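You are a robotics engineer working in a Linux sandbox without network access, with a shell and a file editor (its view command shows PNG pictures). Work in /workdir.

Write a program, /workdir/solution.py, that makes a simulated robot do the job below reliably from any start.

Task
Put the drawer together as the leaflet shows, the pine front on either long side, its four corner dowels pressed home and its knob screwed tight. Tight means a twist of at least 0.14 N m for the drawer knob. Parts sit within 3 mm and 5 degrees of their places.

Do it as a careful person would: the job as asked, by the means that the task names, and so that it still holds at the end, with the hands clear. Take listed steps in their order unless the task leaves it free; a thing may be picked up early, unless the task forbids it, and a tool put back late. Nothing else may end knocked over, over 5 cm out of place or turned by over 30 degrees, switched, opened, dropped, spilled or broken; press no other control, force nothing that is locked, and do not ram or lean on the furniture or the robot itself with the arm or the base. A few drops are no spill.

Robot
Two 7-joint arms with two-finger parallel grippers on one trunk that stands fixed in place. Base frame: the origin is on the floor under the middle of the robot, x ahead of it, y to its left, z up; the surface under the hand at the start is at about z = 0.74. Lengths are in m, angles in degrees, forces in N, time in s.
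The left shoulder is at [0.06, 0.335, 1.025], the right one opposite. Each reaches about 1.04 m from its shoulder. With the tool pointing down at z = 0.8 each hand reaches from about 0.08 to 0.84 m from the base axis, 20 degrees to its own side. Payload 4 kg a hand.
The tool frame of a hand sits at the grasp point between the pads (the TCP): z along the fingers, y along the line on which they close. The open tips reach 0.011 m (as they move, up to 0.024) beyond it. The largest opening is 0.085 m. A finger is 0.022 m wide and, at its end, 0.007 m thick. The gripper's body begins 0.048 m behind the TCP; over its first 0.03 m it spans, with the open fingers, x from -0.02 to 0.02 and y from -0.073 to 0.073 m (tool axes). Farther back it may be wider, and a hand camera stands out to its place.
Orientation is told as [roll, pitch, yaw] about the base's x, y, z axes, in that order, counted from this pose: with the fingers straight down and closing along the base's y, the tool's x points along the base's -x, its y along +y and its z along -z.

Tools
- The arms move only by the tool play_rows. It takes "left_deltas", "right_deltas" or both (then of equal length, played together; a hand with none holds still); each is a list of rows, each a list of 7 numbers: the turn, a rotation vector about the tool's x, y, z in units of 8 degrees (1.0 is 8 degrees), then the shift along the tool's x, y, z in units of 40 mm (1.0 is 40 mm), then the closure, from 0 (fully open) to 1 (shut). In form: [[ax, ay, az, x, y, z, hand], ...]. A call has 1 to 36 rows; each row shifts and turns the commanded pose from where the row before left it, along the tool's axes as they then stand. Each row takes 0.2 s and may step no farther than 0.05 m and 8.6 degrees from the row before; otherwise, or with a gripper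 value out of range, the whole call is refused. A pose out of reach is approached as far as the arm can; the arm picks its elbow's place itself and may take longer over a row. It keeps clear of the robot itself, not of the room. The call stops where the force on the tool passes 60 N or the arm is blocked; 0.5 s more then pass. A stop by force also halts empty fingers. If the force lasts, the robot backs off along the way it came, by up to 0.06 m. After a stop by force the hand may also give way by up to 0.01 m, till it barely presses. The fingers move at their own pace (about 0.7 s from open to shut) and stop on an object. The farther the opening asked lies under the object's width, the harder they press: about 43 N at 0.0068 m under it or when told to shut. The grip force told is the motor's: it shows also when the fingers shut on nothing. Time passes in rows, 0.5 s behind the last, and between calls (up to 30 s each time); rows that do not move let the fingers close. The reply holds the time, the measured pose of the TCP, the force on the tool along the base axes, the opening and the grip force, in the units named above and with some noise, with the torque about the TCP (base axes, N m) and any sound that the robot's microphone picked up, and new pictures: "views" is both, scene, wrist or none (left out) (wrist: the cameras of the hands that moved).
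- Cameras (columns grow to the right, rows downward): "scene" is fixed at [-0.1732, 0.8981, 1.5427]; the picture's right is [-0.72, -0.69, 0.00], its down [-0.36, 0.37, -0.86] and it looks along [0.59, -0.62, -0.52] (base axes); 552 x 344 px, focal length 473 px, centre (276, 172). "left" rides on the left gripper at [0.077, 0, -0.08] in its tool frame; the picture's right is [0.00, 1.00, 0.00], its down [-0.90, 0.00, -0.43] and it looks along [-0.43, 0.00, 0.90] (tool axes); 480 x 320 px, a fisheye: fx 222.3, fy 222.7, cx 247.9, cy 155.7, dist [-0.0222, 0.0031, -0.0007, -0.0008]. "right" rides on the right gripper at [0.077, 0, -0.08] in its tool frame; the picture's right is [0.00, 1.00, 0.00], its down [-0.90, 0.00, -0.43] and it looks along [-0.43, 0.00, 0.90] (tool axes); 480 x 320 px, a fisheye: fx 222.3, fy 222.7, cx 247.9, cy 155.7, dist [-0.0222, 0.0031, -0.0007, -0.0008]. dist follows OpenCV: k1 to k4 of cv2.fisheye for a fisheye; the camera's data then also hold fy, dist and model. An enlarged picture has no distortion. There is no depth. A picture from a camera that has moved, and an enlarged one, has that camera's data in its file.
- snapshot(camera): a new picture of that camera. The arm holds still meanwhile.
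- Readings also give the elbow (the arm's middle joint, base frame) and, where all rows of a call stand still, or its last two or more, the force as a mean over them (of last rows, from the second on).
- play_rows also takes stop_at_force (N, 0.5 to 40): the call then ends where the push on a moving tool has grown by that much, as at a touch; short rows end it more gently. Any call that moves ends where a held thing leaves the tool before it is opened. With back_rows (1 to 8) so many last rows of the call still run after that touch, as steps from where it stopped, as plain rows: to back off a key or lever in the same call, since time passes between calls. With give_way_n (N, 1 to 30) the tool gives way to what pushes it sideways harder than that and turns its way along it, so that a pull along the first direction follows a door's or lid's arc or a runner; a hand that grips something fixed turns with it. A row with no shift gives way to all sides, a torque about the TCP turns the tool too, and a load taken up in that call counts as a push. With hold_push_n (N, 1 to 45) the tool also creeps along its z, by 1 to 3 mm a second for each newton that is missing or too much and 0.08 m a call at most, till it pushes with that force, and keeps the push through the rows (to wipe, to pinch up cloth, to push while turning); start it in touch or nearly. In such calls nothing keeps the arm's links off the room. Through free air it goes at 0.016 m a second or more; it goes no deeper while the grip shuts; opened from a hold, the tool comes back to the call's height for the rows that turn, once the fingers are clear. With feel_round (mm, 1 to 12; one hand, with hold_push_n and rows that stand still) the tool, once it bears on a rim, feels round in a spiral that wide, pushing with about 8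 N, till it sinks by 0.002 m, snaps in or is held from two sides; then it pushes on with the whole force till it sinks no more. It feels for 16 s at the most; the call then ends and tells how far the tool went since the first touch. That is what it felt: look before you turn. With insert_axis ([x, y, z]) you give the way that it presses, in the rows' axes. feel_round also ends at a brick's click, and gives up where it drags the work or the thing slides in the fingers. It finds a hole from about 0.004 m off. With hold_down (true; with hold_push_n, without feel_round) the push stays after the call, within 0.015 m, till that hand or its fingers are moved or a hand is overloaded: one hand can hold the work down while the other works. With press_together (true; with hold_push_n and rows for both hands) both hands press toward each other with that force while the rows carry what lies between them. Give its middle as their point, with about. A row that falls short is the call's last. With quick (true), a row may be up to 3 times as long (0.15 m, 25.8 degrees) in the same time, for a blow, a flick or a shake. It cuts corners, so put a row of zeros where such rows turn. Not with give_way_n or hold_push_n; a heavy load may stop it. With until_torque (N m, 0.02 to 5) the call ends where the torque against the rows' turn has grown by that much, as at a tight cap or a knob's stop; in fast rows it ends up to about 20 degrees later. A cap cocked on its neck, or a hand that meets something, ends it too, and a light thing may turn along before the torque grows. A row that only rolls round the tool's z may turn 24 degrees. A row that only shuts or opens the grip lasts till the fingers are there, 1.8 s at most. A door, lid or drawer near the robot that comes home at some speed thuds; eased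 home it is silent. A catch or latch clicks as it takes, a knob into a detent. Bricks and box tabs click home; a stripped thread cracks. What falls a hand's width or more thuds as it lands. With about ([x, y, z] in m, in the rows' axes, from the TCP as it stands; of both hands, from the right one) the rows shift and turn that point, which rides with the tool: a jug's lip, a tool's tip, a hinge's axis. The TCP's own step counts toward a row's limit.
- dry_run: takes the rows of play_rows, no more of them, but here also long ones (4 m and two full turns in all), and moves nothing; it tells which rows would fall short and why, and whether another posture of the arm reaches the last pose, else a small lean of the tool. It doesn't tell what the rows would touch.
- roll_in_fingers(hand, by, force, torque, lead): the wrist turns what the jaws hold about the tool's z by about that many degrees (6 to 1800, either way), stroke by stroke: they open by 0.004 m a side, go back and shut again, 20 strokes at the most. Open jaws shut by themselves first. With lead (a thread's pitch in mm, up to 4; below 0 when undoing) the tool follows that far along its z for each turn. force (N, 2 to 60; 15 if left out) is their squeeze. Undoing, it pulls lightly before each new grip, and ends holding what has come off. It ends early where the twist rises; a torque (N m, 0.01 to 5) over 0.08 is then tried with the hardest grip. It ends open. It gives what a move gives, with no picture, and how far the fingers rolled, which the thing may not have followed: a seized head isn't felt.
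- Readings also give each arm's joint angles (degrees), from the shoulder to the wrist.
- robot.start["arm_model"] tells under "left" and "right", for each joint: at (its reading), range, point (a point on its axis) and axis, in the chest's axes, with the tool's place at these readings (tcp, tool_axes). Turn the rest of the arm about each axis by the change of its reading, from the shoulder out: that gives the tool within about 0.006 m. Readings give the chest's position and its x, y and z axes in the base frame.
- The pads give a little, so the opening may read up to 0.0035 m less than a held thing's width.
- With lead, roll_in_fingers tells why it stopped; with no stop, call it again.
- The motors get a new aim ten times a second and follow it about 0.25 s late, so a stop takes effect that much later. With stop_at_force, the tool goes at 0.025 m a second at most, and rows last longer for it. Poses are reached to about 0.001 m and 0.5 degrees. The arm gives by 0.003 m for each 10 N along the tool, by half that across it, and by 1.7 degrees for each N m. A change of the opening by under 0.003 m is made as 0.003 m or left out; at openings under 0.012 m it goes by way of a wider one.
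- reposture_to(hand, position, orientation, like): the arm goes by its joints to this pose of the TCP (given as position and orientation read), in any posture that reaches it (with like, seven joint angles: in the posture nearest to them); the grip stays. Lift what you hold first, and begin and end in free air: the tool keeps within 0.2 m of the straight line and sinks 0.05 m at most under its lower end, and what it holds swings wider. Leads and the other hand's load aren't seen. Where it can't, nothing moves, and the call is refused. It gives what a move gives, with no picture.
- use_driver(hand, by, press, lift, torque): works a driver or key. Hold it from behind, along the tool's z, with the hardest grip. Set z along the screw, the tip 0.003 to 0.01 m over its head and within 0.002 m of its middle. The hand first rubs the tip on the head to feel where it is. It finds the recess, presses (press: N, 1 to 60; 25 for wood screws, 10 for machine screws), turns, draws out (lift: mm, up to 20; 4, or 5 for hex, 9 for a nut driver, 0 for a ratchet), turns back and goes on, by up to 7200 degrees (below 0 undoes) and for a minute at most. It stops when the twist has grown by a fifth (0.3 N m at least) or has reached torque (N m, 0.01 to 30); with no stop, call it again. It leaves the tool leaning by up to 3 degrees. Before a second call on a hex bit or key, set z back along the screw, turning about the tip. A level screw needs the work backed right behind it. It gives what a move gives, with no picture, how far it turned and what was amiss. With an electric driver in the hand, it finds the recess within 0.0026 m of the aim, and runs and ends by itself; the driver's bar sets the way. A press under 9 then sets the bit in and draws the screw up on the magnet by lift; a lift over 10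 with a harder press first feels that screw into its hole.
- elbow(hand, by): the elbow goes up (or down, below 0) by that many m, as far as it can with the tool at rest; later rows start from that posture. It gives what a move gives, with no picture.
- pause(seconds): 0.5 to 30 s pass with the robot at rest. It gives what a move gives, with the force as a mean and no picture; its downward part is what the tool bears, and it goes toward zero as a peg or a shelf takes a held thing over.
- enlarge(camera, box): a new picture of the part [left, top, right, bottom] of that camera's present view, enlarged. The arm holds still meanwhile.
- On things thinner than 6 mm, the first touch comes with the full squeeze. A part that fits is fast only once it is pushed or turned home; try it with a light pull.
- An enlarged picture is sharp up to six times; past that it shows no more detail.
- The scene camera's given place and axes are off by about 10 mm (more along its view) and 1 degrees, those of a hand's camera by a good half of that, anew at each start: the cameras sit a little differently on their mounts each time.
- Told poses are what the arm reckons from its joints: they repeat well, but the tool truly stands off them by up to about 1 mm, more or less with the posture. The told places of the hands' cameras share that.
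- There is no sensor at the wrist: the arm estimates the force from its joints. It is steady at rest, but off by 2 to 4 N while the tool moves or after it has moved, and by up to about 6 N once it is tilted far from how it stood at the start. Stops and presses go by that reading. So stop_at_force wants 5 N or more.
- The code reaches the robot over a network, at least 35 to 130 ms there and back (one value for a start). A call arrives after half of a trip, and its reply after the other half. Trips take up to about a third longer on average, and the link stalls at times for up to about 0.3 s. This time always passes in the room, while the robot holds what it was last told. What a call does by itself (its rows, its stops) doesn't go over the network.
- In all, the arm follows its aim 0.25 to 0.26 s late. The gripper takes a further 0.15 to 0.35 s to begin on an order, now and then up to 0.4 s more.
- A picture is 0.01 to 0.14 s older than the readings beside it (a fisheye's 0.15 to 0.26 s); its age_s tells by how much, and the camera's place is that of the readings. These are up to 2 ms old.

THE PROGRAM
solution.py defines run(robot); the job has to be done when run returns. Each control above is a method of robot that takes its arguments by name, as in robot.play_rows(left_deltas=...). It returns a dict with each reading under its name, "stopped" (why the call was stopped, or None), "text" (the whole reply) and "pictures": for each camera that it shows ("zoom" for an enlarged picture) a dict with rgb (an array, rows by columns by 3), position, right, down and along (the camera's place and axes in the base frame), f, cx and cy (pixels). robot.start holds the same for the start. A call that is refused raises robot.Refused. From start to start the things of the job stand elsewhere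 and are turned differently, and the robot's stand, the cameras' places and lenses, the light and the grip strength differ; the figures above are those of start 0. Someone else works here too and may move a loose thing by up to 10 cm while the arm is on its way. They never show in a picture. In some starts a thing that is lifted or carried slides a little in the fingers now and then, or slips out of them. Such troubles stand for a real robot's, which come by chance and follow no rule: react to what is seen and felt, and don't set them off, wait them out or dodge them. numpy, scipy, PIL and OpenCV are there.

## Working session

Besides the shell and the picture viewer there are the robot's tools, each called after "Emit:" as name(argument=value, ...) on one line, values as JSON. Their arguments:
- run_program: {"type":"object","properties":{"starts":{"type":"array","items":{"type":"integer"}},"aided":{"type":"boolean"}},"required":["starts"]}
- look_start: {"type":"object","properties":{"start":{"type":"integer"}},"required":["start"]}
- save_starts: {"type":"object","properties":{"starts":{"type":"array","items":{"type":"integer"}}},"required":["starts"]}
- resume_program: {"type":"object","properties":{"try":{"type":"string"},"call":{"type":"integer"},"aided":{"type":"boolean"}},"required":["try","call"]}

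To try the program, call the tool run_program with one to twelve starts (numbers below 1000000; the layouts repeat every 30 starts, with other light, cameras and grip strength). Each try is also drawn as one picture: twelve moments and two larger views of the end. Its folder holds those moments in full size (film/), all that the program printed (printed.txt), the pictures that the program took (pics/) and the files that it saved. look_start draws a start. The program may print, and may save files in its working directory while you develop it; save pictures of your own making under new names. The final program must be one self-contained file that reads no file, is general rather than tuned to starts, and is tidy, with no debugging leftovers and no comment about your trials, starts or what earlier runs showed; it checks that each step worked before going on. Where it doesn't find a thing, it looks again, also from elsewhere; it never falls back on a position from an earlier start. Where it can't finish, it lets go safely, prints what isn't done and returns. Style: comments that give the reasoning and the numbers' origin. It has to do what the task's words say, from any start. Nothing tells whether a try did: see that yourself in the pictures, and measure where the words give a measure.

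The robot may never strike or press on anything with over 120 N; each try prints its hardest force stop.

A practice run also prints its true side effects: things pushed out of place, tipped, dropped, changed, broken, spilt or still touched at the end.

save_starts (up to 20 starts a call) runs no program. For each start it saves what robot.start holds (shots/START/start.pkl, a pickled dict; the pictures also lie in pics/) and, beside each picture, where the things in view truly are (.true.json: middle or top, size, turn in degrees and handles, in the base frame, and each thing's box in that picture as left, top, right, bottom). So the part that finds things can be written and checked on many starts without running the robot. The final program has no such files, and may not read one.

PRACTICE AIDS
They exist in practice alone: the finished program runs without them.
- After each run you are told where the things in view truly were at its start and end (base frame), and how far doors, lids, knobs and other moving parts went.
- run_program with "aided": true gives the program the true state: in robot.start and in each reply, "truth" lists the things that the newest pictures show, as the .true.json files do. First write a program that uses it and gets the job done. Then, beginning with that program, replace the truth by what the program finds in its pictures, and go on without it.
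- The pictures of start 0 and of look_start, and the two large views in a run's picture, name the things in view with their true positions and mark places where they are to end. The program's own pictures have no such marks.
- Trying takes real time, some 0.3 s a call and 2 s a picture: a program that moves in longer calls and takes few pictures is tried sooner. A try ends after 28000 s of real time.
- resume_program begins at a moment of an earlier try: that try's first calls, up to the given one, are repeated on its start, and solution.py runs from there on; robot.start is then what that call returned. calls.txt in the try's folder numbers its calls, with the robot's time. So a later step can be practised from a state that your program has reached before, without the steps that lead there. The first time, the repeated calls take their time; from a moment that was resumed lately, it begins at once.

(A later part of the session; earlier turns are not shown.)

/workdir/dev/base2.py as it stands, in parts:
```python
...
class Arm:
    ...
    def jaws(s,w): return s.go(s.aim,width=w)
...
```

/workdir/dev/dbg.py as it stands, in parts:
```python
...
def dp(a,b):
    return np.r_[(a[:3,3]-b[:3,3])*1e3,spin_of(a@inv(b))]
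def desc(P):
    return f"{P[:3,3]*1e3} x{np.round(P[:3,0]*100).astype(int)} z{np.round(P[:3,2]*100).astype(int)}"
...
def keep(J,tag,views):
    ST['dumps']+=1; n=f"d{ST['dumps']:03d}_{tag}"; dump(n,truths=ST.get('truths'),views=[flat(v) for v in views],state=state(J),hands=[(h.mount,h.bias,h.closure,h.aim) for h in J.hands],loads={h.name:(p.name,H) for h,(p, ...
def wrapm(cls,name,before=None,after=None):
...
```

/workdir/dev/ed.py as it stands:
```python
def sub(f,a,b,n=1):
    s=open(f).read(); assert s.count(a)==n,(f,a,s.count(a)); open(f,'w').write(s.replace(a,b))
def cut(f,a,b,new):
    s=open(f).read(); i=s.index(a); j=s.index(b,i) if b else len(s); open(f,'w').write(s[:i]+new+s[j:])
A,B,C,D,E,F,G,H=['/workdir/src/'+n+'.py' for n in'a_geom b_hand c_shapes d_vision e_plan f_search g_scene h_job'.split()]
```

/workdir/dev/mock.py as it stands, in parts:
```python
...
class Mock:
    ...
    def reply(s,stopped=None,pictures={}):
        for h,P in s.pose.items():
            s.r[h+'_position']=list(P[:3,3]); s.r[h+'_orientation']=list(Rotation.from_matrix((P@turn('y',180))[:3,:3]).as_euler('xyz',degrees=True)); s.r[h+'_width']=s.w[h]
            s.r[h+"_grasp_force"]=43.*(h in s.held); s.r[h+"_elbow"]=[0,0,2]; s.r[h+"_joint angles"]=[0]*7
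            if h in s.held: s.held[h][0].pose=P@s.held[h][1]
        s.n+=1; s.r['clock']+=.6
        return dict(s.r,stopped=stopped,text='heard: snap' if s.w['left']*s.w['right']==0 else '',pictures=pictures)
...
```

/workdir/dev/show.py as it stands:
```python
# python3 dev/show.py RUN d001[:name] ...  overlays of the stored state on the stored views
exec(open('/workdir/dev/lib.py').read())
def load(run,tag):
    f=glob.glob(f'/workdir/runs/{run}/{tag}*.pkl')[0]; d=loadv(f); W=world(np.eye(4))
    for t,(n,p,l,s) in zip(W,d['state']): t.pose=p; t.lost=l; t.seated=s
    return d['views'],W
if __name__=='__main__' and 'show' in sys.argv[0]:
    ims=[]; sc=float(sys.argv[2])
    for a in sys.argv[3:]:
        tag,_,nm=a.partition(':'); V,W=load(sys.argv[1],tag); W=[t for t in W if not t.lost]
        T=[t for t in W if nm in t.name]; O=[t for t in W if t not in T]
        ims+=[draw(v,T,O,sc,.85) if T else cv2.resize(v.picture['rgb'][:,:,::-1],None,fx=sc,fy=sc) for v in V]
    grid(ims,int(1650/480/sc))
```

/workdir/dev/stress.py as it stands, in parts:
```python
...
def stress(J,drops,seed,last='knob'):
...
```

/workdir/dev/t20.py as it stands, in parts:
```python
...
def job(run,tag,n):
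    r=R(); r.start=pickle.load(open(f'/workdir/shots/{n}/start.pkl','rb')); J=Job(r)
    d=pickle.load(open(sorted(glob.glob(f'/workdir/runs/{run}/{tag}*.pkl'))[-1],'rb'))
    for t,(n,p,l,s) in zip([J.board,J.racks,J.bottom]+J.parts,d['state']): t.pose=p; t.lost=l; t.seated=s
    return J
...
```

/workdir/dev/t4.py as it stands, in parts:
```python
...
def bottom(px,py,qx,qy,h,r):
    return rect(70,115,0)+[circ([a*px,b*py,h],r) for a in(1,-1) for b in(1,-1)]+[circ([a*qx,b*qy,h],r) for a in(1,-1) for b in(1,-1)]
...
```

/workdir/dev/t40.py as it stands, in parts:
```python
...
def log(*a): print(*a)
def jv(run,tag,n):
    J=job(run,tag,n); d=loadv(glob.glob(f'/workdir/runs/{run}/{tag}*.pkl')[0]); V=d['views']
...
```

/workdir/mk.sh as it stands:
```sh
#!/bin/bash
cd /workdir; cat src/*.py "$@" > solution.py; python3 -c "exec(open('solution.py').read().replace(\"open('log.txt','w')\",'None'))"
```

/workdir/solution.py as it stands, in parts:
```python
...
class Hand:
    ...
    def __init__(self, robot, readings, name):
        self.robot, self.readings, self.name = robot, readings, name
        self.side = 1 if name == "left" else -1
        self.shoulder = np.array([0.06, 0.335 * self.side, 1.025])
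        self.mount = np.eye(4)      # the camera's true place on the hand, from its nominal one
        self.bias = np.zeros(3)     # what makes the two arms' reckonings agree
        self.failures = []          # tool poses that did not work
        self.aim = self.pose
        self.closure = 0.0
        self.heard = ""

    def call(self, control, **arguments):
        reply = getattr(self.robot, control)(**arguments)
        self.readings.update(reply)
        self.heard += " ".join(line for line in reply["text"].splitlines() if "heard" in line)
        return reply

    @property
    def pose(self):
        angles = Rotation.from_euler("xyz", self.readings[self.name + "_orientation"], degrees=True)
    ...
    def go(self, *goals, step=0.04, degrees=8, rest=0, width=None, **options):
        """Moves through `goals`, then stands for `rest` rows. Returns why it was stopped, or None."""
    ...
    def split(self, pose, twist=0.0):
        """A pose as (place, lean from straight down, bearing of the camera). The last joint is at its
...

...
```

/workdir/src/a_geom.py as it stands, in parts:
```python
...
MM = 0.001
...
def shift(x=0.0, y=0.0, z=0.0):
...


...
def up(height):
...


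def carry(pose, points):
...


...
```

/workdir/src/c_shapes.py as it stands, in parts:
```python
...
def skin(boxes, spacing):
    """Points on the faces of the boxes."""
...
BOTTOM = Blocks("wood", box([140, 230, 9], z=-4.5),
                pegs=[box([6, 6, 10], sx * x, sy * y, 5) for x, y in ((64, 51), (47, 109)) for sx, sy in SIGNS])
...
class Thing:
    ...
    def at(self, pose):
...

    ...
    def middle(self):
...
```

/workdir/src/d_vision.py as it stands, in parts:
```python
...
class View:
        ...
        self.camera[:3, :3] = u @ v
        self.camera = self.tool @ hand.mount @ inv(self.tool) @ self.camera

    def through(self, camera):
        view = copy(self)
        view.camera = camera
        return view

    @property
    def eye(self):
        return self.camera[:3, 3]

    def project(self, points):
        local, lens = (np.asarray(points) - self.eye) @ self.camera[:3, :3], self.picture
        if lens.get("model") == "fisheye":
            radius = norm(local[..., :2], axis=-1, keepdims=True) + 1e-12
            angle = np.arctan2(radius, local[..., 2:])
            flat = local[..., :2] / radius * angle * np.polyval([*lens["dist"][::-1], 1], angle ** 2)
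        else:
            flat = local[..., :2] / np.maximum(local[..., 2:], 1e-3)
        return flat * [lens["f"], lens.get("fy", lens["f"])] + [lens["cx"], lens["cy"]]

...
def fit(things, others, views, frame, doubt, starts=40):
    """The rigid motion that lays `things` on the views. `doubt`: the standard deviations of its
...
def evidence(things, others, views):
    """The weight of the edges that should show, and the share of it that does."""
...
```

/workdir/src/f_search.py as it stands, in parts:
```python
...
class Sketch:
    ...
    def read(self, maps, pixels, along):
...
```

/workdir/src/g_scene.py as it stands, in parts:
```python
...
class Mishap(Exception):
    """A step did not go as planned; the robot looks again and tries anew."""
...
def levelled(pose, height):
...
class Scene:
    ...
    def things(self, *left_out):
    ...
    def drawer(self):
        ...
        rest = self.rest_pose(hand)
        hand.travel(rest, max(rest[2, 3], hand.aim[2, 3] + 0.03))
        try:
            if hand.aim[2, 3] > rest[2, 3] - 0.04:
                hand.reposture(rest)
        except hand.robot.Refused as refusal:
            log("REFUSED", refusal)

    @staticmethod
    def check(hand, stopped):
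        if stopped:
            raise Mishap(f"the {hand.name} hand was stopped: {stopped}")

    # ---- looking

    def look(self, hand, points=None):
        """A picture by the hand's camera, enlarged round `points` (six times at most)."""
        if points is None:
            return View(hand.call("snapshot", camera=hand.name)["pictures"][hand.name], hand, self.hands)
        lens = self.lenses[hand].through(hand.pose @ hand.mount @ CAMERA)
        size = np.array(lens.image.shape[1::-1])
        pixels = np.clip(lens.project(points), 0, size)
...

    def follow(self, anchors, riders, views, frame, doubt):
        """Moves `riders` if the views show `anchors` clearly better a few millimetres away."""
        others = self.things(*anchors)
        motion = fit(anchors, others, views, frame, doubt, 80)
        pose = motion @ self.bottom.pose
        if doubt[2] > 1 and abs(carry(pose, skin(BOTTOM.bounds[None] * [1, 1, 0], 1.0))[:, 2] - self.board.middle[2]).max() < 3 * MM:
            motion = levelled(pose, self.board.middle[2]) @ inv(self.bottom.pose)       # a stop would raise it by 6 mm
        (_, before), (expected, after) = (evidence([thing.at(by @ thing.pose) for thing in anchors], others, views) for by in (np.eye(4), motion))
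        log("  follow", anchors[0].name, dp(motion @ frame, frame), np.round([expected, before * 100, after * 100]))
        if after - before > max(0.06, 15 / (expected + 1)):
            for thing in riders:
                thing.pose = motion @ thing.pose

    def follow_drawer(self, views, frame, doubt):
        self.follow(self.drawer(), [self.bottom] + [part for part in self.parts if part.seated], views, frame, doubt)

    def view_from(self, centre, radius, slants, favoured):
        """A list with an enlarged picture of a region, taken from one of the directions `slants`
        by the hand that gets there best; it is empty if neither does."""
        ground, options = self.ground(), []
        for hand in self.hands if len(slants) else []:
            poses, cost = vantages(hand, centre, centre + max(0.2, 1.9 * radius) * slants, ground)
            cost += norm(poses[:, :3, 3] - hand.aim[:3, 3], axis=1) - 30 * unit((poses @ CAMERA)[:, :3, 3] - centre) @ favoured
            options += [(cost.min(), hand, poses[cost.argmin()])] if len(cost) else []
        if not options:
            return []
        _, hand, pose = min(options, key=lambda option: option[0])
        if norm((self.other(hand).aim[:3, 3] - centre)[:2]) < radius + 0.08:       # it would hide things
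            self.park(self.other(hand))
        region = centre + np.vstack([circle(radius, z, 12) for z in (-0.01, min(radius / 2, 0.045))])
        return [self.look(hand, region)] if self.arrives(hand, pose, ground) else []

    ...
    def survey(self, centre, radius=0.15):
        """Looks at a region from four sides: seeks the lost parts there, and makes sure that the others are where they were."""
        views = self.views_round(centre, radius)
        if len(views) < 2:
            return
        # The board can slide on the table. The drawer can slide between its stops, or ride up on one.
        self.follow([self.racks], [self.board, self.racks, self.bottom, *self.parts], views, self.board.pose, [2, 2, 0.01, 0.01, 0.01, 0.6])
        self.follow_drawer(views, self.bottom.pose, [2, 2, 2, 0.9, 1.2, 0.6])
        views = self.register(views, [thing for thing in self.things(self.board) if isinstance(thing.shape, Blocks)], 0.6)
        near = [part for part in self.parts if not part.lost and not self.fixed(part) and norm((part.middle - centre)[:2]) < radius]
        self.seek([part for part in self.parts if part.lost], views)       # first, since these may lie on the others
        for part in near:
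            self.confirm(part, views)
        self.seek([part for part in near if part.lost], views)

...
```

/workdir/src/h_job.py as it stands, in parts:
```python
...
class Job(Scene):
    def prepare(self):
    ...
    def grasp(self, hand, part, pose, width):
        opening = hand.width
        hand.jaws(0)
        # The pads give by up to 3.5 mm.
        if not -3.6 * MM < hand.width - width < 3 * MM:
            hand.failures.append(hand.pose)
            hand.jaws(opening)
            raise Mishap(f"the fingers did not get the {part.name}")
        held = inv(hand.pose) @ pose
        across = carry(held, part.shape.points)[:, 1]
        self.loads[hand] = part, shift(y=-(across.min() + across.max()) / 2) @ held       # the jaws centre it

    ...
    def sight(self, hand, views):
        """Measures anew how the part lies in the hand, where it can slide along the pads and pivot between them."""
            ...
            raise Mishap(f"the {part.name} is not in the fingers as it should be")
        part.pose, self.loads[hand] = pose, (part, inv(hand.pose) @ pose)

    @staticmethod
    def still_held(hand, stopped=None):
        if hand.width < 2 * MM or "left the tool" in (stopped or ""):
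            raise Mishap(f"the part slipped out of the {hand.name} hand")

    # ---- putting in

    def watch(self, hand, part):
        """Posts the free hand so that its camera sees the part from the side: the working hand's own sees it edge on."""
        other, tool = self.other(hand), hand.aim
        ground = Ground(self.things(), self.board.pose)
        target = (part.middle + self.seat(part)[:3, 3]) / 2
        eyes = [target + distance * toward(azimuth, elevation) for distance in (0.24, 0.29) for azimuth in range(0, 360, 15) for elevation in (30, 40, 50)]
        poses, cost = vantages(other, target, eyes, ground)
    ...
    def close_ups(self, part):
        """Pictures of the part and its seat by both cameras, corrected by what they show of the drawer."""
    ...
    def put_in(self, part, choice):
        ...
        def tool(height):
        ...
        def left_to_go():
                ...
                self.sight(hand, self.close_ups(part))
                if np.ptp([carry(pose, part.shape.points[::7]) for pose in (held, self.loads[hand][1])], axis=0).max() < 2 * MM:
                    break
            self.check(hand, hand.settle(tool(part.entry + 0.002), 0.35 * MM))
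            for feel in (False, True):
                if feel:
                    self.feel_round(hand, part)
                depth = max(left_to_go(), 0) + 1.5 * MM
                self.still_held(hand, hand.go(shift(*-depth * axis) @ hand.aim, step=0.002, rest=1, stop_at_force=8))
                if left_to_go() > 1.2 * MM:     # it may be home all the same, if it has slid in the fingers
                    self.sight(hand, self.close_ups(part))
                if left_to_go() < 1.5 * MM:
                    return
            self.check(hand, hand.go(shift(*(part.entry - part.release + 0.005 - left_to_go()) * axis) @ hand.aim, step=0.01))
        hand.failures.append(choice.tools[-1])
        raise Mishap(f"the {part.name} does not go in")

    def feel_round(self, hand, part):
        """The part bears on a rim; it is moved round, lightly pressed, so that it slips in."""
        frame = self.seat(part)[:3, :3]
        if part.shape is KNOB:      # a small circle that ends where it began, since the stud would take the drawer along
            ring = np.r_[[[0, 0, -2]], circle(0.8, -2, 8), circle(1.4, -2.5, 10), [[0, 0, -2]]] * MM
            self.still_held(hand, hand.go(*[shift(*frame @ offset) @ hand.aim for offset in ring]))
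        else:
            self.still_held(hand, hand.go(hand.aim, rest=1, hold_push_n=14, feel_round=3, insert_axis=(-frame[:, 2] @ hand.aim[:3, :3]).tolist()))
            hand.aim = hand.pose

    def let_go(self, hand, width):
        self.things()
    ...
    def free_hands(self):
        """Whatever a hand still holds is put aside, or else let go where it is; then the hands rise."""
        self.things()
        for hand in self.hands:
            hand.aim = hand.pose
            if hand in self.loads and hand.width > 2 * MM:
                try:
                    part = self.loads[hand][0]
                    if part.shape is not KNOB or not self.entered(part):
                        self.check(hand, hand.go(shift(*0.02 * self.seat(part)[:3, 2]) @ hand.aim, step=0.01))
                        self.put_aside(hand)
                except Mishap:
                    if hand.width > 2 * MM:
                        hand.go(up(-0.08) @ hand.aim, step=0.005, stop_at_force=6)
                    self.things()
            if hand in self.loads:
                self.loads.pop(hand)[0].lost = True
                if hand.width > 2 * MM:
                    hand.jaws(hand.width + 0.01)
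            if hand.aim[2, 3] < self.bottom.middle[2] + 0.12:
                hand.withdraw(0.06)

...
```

```bash
cd /workdir && cat > /tmp/e.py <<'EOF'
exec(open('dev/ed.py').read())
sub(H,'''            self.check(hand, hand.go(shift(*(part.entry - part.release + 0.005 - left_to_go()) * axis) @ hand.aim, step=0.01))
''','''            # It is straightened only once it is clear: an end that hangs low would hook the drawer.
            self.check(hand, hand.go(shift(*(part.entry - part.release + 0.018 - left_to_go()) * axis) @ hand.aim, step=0.01, rest=2))
            self.sight(hand, self.close_ups(part))
            self.check(hand, hand.go(tool(part.entry + 0.016)))
''')
cut(G,'    def follow(self','    def view_from','''    def follow(self, anchors, riders, views, frame, doubt):
        """Moves `riders` if the views show `anchors` clearly better some millimetres away."""
        others = self.things(*anchors)

        def refit(guess):
            motion = fit([thing.at(guess @ thing.pose) for thing in anchors], others, views, guess @ frame, doubt, 80) @ guess
            pose = motion @ self.bottom.pose
            if doubt[2] > 1 and abs(carry(pose, skin(BOTTOM.bounds[None] * [1, 1, 0], 1.0))[:, 2] - self.board.middle[2]).max() < 3 * MM:
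                motion = levelled(pose, self.board.middle[2]) @ inv(self.bottom.pose)       # a stop would raise it by 6 mm
            return evidence([thing.at(motion @ thing.pose) for thing in anchors], others, views)[1], motion

        expected, before = evidence(anchors, others, views)
        after, motion = refit(np.eye(4))
        if after < 0.5 and expected > 100:      # one fit bridges some 5 mm
            found = [refit(shift(x, y)) for x, y in itertools.product((-0.009, 0, 0.009), repeat=2) if x or y]
            after, motion = max([(after, motion)] + [result for result in found if result[0] > max(0.5, after + 0.15)], key=lambda result: result[0])
        log("  follow", anchors[0].name, dp(motion @ frame, frame), np.round([expected, before * 100, after * 100]))
        if after - before > max(0.06, 15 / (expected + 1)):
            for thing in riders:
                thing.pose = motion @ thing.pose

    def follow_drawer(self, views, frame, doubt):
        self.follow(self.drawer(), [self.bottom] + [part for part in self.parts if part.seated], views, frame, doubt)

''')
sub(G,"self.follow([self.racks], [self.board, self.racks, self.bottom, *self.parts], views,","self.follow([self.racks], [self.board, self.racks] + [part for part in self.parts if not part.seated], views,")
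sub(B,'''        self.heard = ""

    def call''','''        self.heard = ""
        self.dropped = False        # the robot has told that the held thing left the tool

    def call''')
sub(B,'''        return reply

    @property
    def pose''','''        self.dropped |= "left the tool" in (reply.get("stopped") or "")
        return reply

    @property
    def pose''')
sub(B,'''    @property
    def force(self)''','''    @property
    def holds(self):
        return self.width > 2 * MM and not self.dropped

    @property
    def force(self)''')
sub(H,'''        opening = hand.width
        hand.jaws(0)
''','''        opening, hand.dropped = hand.width, False
        hand.jaws(0)
''')
cut(H,'    @staticmethod\n    def still_held','    # ---- putting in','''    @staticmethod
    def still_held(hand):
        if not hand.holds:
            raise Mishap(f"the part slipped out of the {hand.name} hand")

''')
sub(H,'''                self.still_held(hand, hand.go(shift(*-depth * axis) @ hand.aim, step=0.002, rest=1, stop_at_force=8))
''','''                hand.go(shift(*-depth * axis) @ hand.aim, step=0.002, rest=1, stop_at_force=8)
                self.still_held(hand)
''')
sub(H,'''            self.still_held(hand, hand.go(*[shift(*frame @ offset) @ hand.aim for offset in ring]))
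''','''            hand.go(*[shift(*frame @ offset) @ hand.aim for offset in ring])
''')
sub(H,'''            self.still_held(hand, hand.go(hand.aim, rest=1, hold_push_n=14, feel_round=3, insert_axis=(-frame[:, 2] @ hand.aim[:3, :3]).tolist()))
            hand.aim = hand.pose
''','''            hand.go(hand.aim, rest=1, hold_push_n=14, feel_round=3, insert_axis=(-frame[:, 2] @ hand.aim[:3, :3]).tolist())
            hand.aim = hand.pose
        self.still_held(hand)
''')
sub(H,"if hand in self.loads and hand.width > 2 * MM:","if hand in self.loads and hand.holds:")
sub(H,'''                    if hand.width > 2 * MM:
                        hand.go(up(-0.08)''','''                    if hand.holds:
                        hand.go(up(-0.08)''')
EOF
python3 /tmp/e.py && grep -n "still_held" src/*.py; sed -n 1,30p dev/t20.py; cat dev/t40.py | head -30; ls runs/042_start57 | head -50 | tr '\n' ' '
```

```text
src/h_job.py:146:        self.still_held(hand)
src/h_job.py:159:    def still_held(hand):
src/h_job.py:222:                self.still_held(hand)
src/h_job.py:243:        self.still_held(hand)
exec(open('/workdir/dev/show.py').read().split("if __name__")[0])
class R: pass
def job(run,tag,n):
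    r=R(); r.start=pickle.load(open(f'/workdir/shots/{n}/start.pkl','rb')); J=Job(r)
    d=pickle.load(open(sorted(glob.glob(f'/workdir/runs/{run}/{tag}*.pkl'))[-1],'rb'))
    for t,(n,p,l,s) in zip([J.board,J.racks,J.bottom]+J.parts,d['state']): t.pose=p; t.lost=l; t.seated=s
    return J
if 't20' in sys.argv[0]:
  for run,n in(('032_start1',1),('032_start6',6)):
    J=job(run,'d*inspect',n); k=J.parts[-1]; g=J.ground(k); print(k.pose[:3,3])
    here=Station([k.pose],g,None); there=Station([J.seat(k,k.release)@t for t in KNOB.twins],g,50)
    for h in J.hands:
        for nm,st in(('here',[here]),('there',[there]),('both',[here,there])):
            c=rank(h,KNOB,st,3); print(h.name,nm,[(round(x.cost,1),np.round(x.grip[:3,2],1).tolist(),np.round(x.grip[:3,0],1).tolist()) for x in c])
# drawer following and dowel sight, offline on start 45 and 55
exec(open('/workdir/dev/t20.py').read().split("if 't20'")[0])
def log(*a): print(*a)
def jv(run,tag,n):
    J=job(run,tag,n); d=loadv(glob.glob(f'/workdir/runs/{run}/{tag}*.pkl')[0]); V=d['views']
    for h,(m,b,c,a) in zip(J.hands,d['hands']): h.mount,h.bias=m,b
    return J,V,d
if 't40' in sys.argv[0]:
  J,V,d=jv('041_start55','d051',25); J.views_round=lambda *a:V; J.seek=lambda *a:0; J.survey(J.bottom.middle); print([p.name for p in J.parts if not p.seated])
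  J.parts[8].seated=J.parts[9].seated=True; print('ld2',evidence([J.parts[9]],J.things(J.parts[9]),V)); J.confirm(J.parts[9],V); print(J.parts[9].seated)
  J,V,d=jv('041_start55','d062',25); J.views_round=lambda *a:V; J.seek=lambda *a:0; J.survey(J.bottom.middle); print([p.name for p in J.parts if not p.seated])
  ims=[]
  for tag in ('d023','d024','d025','d028','d033'):
    J,V,d=jv('041_start45',tag,15); p=J.parts[4]; H0=d['loads']['left'][1]
    V=[v.through(v.tool@J.hands[v.name=='right'].mount@CAMERA@(lambda R:R)(np.eye(4))) if 0 else v for v in V]
    for v in V:   # undo the registration
        u,_,w=np.linalg.svd(np.c_[v.picture['right'],v.picture['down'],v.picture['along']]); c=v.tool@CAMERA; c[:3,:3]=u@w; v.camera=v.tool@J.hands[v.name=='right'].mount@inv(v.tool)@c
    J.follow_drawer(V,shift(*J.seat(p)[:3,3]),[3,3,.01,.01,.01,.4]); RV=J.register(V,J.drawer(),1.0); print('  reg',*[dp(a.camera,b.camera) for a,b in zip(RV,V)])
    tool=V[0].tool; nominal=tool@inv(shift(.0069,0,.028)@turn('y',-150)@np.eye(4))
    G=grips(DOWEL); k=np.argmin(norm(G.pose[:,:3,3]-[.0069,0,.028],axis=1)*100+norm(G.pose[:,:3,0]-[-.87,0,.5],axis=1)); q=p.at(tool@inv(G.pose[k])); O=J.things(p); frame=tool@up(.014)
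    for doubt,n in (([3,1.2,3,.7,2.5,.7],80),([7,1.5,7,3,8,1.5],400)):
        pose=fit([q],O,RV,frame,doubt,n)@q.pose; print(tag,dp(inv(tool)@pose,inv(tool)@q.pose),np.round(evidence([p.at(pose)],O,RV),2),'tip',(carry(inv(J.seat(p))@pose,[[0,0,-.0215],[0,0,.0215]])*1e3).round(1).tolist())
        if n==80: ims+=[draw(v,[p.at(pose),J.parts[3]],O,.8,.85) for v in RV]
  grid(ims[:8],4)
calls.txt d001_seek.pkl d002_seek.pkl d003_seek.pkl d004_sight.pkl d005_sight.pkl d006_sight.pkl d007_sight.pkl d008_inspect.pkl d009_seek.pkl d010_sight.pkl d011_sight.pkl d012_inspect.pkl d013_seek.pkl d014_sight.pkl d015_sight.pkl d016_sight.pkl d017_sight.pkl d018_sight.pkl d019_sight.pkl d020_sight.pkl d021_sight.pkl d022_sight.pkl d023_inspect.pkl d024_seek.pkl d025_seek.pkl d026_sight.pkl d027_sight.pkl d028_inspect.pkl d029_sight.pkl d030_sight.pkl d031_seek.pkl d032_seek.pkl d033_sight.pkl d034_sight.pkl d035_sight.pkl d036_sight.pkl d037_sight.pkl d038_inspect.pkl film film.png log.txt pics printed.txt solution.py 
```

```bash
cd /workdir && ./mk.sh dev/dbg.py && cat > dev/t42.py <<'EOF'
exec(open('/workdir/dev/t40.py').read().split("if 't40'")[0])
import time
J,V,d=jv('042_start57','d024',27); J0=job('042_start57','d013',27)
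for t,u in zip([J.board,J.racks,J.bottom]+J.parts,[J0.board,J0.racks,J0.bottom]+J0.parts):
    if t.name!='back': t.pose=u.pose
t=time.time(); J.views_round=lambda *a:V; J.seek=lambda *a:0; J.survey(J.bottom.middle); print(time.time()-t,desc(J.board.pose),desc(J.bottom.pose),[p.name for p in J.parts if p.lost])
EOF
python3 dev/t42.py
```

```text
  follow racks [-11.64   0.86  -0.    -0.    -0.    -1.36] [838.  20.  68.]
  follow bottom [-11.2    1.16  -0.     0.     0.    -1.63] [755.  29.  87.]Traceback (most recent call last):
  File "/workdir/dev/t42.py", line 6, in <module>
    t=time.time(); J.views_round=lambda *a:V; J.seek=lambda *a:0; J.survey(J.bottom.middle); print(time.time()-t,desc(J.board.pose),desc(J.bottom.pose),[p.name for p in J.parts if p.lost])
                                                                                                                 ^^^^
NameError: name 'desc' is not defined
```

```bash
cd /workdir && cat >> dev/dbg.py <<'EOF'
_shoves=shoves
wrapm(Job,'shove',lambda J,p:log(' SHOVE',p.name,(p.middle-J.bottom.middle)*1e3,keep(J,'shove',[])))
EOF
cat > dev/s2.py <<'EOF'
@guarded
def run(robot):
    J=Job(robot); J.prepare(); seed=int(abs(robot.start['left_position'][0])*1e4)
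    stress(J,{'dowel 2':1,'dowel 3':1,'long divider 1':1,'long divider 2':1,'short divider 1':1,'short divider 3':1,'trough':1,'knob':2},seed,'knob')
EOF
./mk.sh dev/dbg.py dev/stress.py dev/s2.py
```

```text
(no output)
```

Emit:
run_program(starts=[62,66], aided=true)

```text
start 62: the program ran to its end; ended at 4451 s after 1906 calls; force stops 2, the hardest at 60 N; side effects: none; picture: runs/043_start62/film.png
truly, at the start (base frame, m): drawer side middle [0.75, 0.275, 0.782], turned -90.0 degrees; drawer side middle [0.75, 0.227, 0.782], turned 90.0 degrees; drawer back middle [0.67, -0.28, 0.782], turned 0.0 degrees; pine drawer front middle [0.67, -0.35, 0.779], turned 0.0 degrees; long divider middle [0.67, -0.2, 0.78], turned 0.0 degrees; long divider middle [0.67, -0.238, 0.78], turned 0.0 degrees; short divider middle [0.585, 0.275, 0.78], turned -90.0 degrees; short divider middle [0.585, 0.237, 0.78], turned -90.0 degrees; short divider middle [0.585, 0.199, 0.78], turned -90.0 degrees; short divider middle [0.585, 0.161, 0.78], turned -90.0 degrees; pencil trough middle [0.725, -0.011, 0.764], turned -89.0 degrees; drawer knob middle [0.545, 0.12, 0.767], turned -90.0 degrees; walnut dowel middle [0.715, 0.172, 0.78], turned -90.0 degrees; walnut dowel middle [0.765, 0.172, 0.78], turned -90.0 degrees; walnut dowel middle [0.715, 0.134, 0.78], turned -90.0 degrees; drawer bottom middle [0.615, -0.04, 0.764], turned -90.0 degrees
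truly, at the end (base frame, m): drawer side middle [0.624, 0.068, 0.788], turned -90.0 degrees; drawer side middle [0.625, -0.15, 0.788], turned 90.0 degrees; drawer back middle [0.688, -0.041, 0.788], turned 90.0 degrees; pine drawer front middle [0.555, -0.041, 0.788], turned -90.0 degrees; long divider middle [0.654, -0.041, 0.786], turned -90.0 degrees; long divider middle [0.594, -0.041, 0.786], turned 90.0 degrees; short divider middle [0.624, 0.035, 0.786], turned -90.0 degrees; short divider middle [0.635, 0.114, 0.758], turned -17.0 degrees; short divider middle [0.625, -0.067, 0.786], turned -90.0 degrees; short divider middle [0.625, -0.117, 0.786], turned -90.0 degrees; pencil trough middle [0.501, -0.028, 0.749], turned -90.0 degrees; drawer knob middle [0.465, -0.136, 0.751], turned 134.0 degrees; walnut dowel middle [0.561, -0.15, 0.792], turned -143.0 degrees; walnut dowel middle [0.294, -0.106, 0.743], turned 9.0 degrees
SKIP dowel 2
SKIP dowel 3
SKIP short divider 3
SKIP trough
SKIP knob
left: ['dowel 2', 'dowel 3', 'short divider 3', 'trough', 'knob']

start 66: the program ran to its end; ended at 2298 s after 1050 calls; force stops 0; side effects: none; picture: runs/043_start66/film.png
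truly, at the start (base frame, m): drawer side middle [0.75, 0.325, 0.782], turned -90.0 degrees; drawer side middle [0.75, 0.277, 0.782], turned 90.0 degrees; drawer back middle [0.67, -0.23, 0.782], turned 0.0 degrees; pine drawer front middle [0.67, -0.3, 0.779], turned 0.0 degrees; long divider middle [0.67, -0.15, 0.78], turned 0.0 degrees; long divider middle [0.67, -0.188, 0.78], turned 0.0 degrees; short divider middle [0.585, 0.325, 0.78], turned -90.0 degrees; short divider middle [0.585, 0.287, 0.78], turned -90.0 degrees; short divider middle [0.585, 0.249, 0.78], turned -90.0 degrees; short divider middle [0.585, 0.211, 0.78], turned -90.0 degrees; pencil trough middle [0.796, 0.04, 0.764], turned 93.0 degrees; drawer knob middle [0.545, 0.17, 0.767], turned -90.0 degrees; drawer bottom middle [0.615, 0.01, 0.764], turned -90.0 degrees; drawer board middle [0.67, 0.01, 0.756], turned -90.0 degrees
truly, at the end (base frame, m): drawer side middle [0.614, 0.119, 0.788], turned -90.0 degrees; drawer side middle [0.615, -0.099, 0.788], turned 90.0 degrees; drawer back middle [0.679, 0.01, 0.788], turned 90.0 degrees; pine drawer front middle [0.545, 0.009, 0.788], turned -90.0 degrees; long divider middle [0.645, 0.01, 0.786], turned 90.0 degrees; long divider middle [0.585, 0.009, 0.786], turned -90.0 degrees; short divider middle [0.614, 0.086, 0.786], turned -90.0 degrees; short divider middle [0.615, 0.036, 0.786], turned 90.0 degrees; short divider middle [0.615, -0.016, 0.786], turned -90.0 degrees; short divider middle [0.615, -0.066, 0.786], turned 90.0 degrees; pencil trough middle [0.615, 0.011, 0.801], turned 90.0 degrees; drawer knob middle [0.532, 0.009, 0.788], turned -90.0 degrees; walnut dowel middle [0.551, -0.099, 0.792], turned -132.0 degrees
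left: []
```

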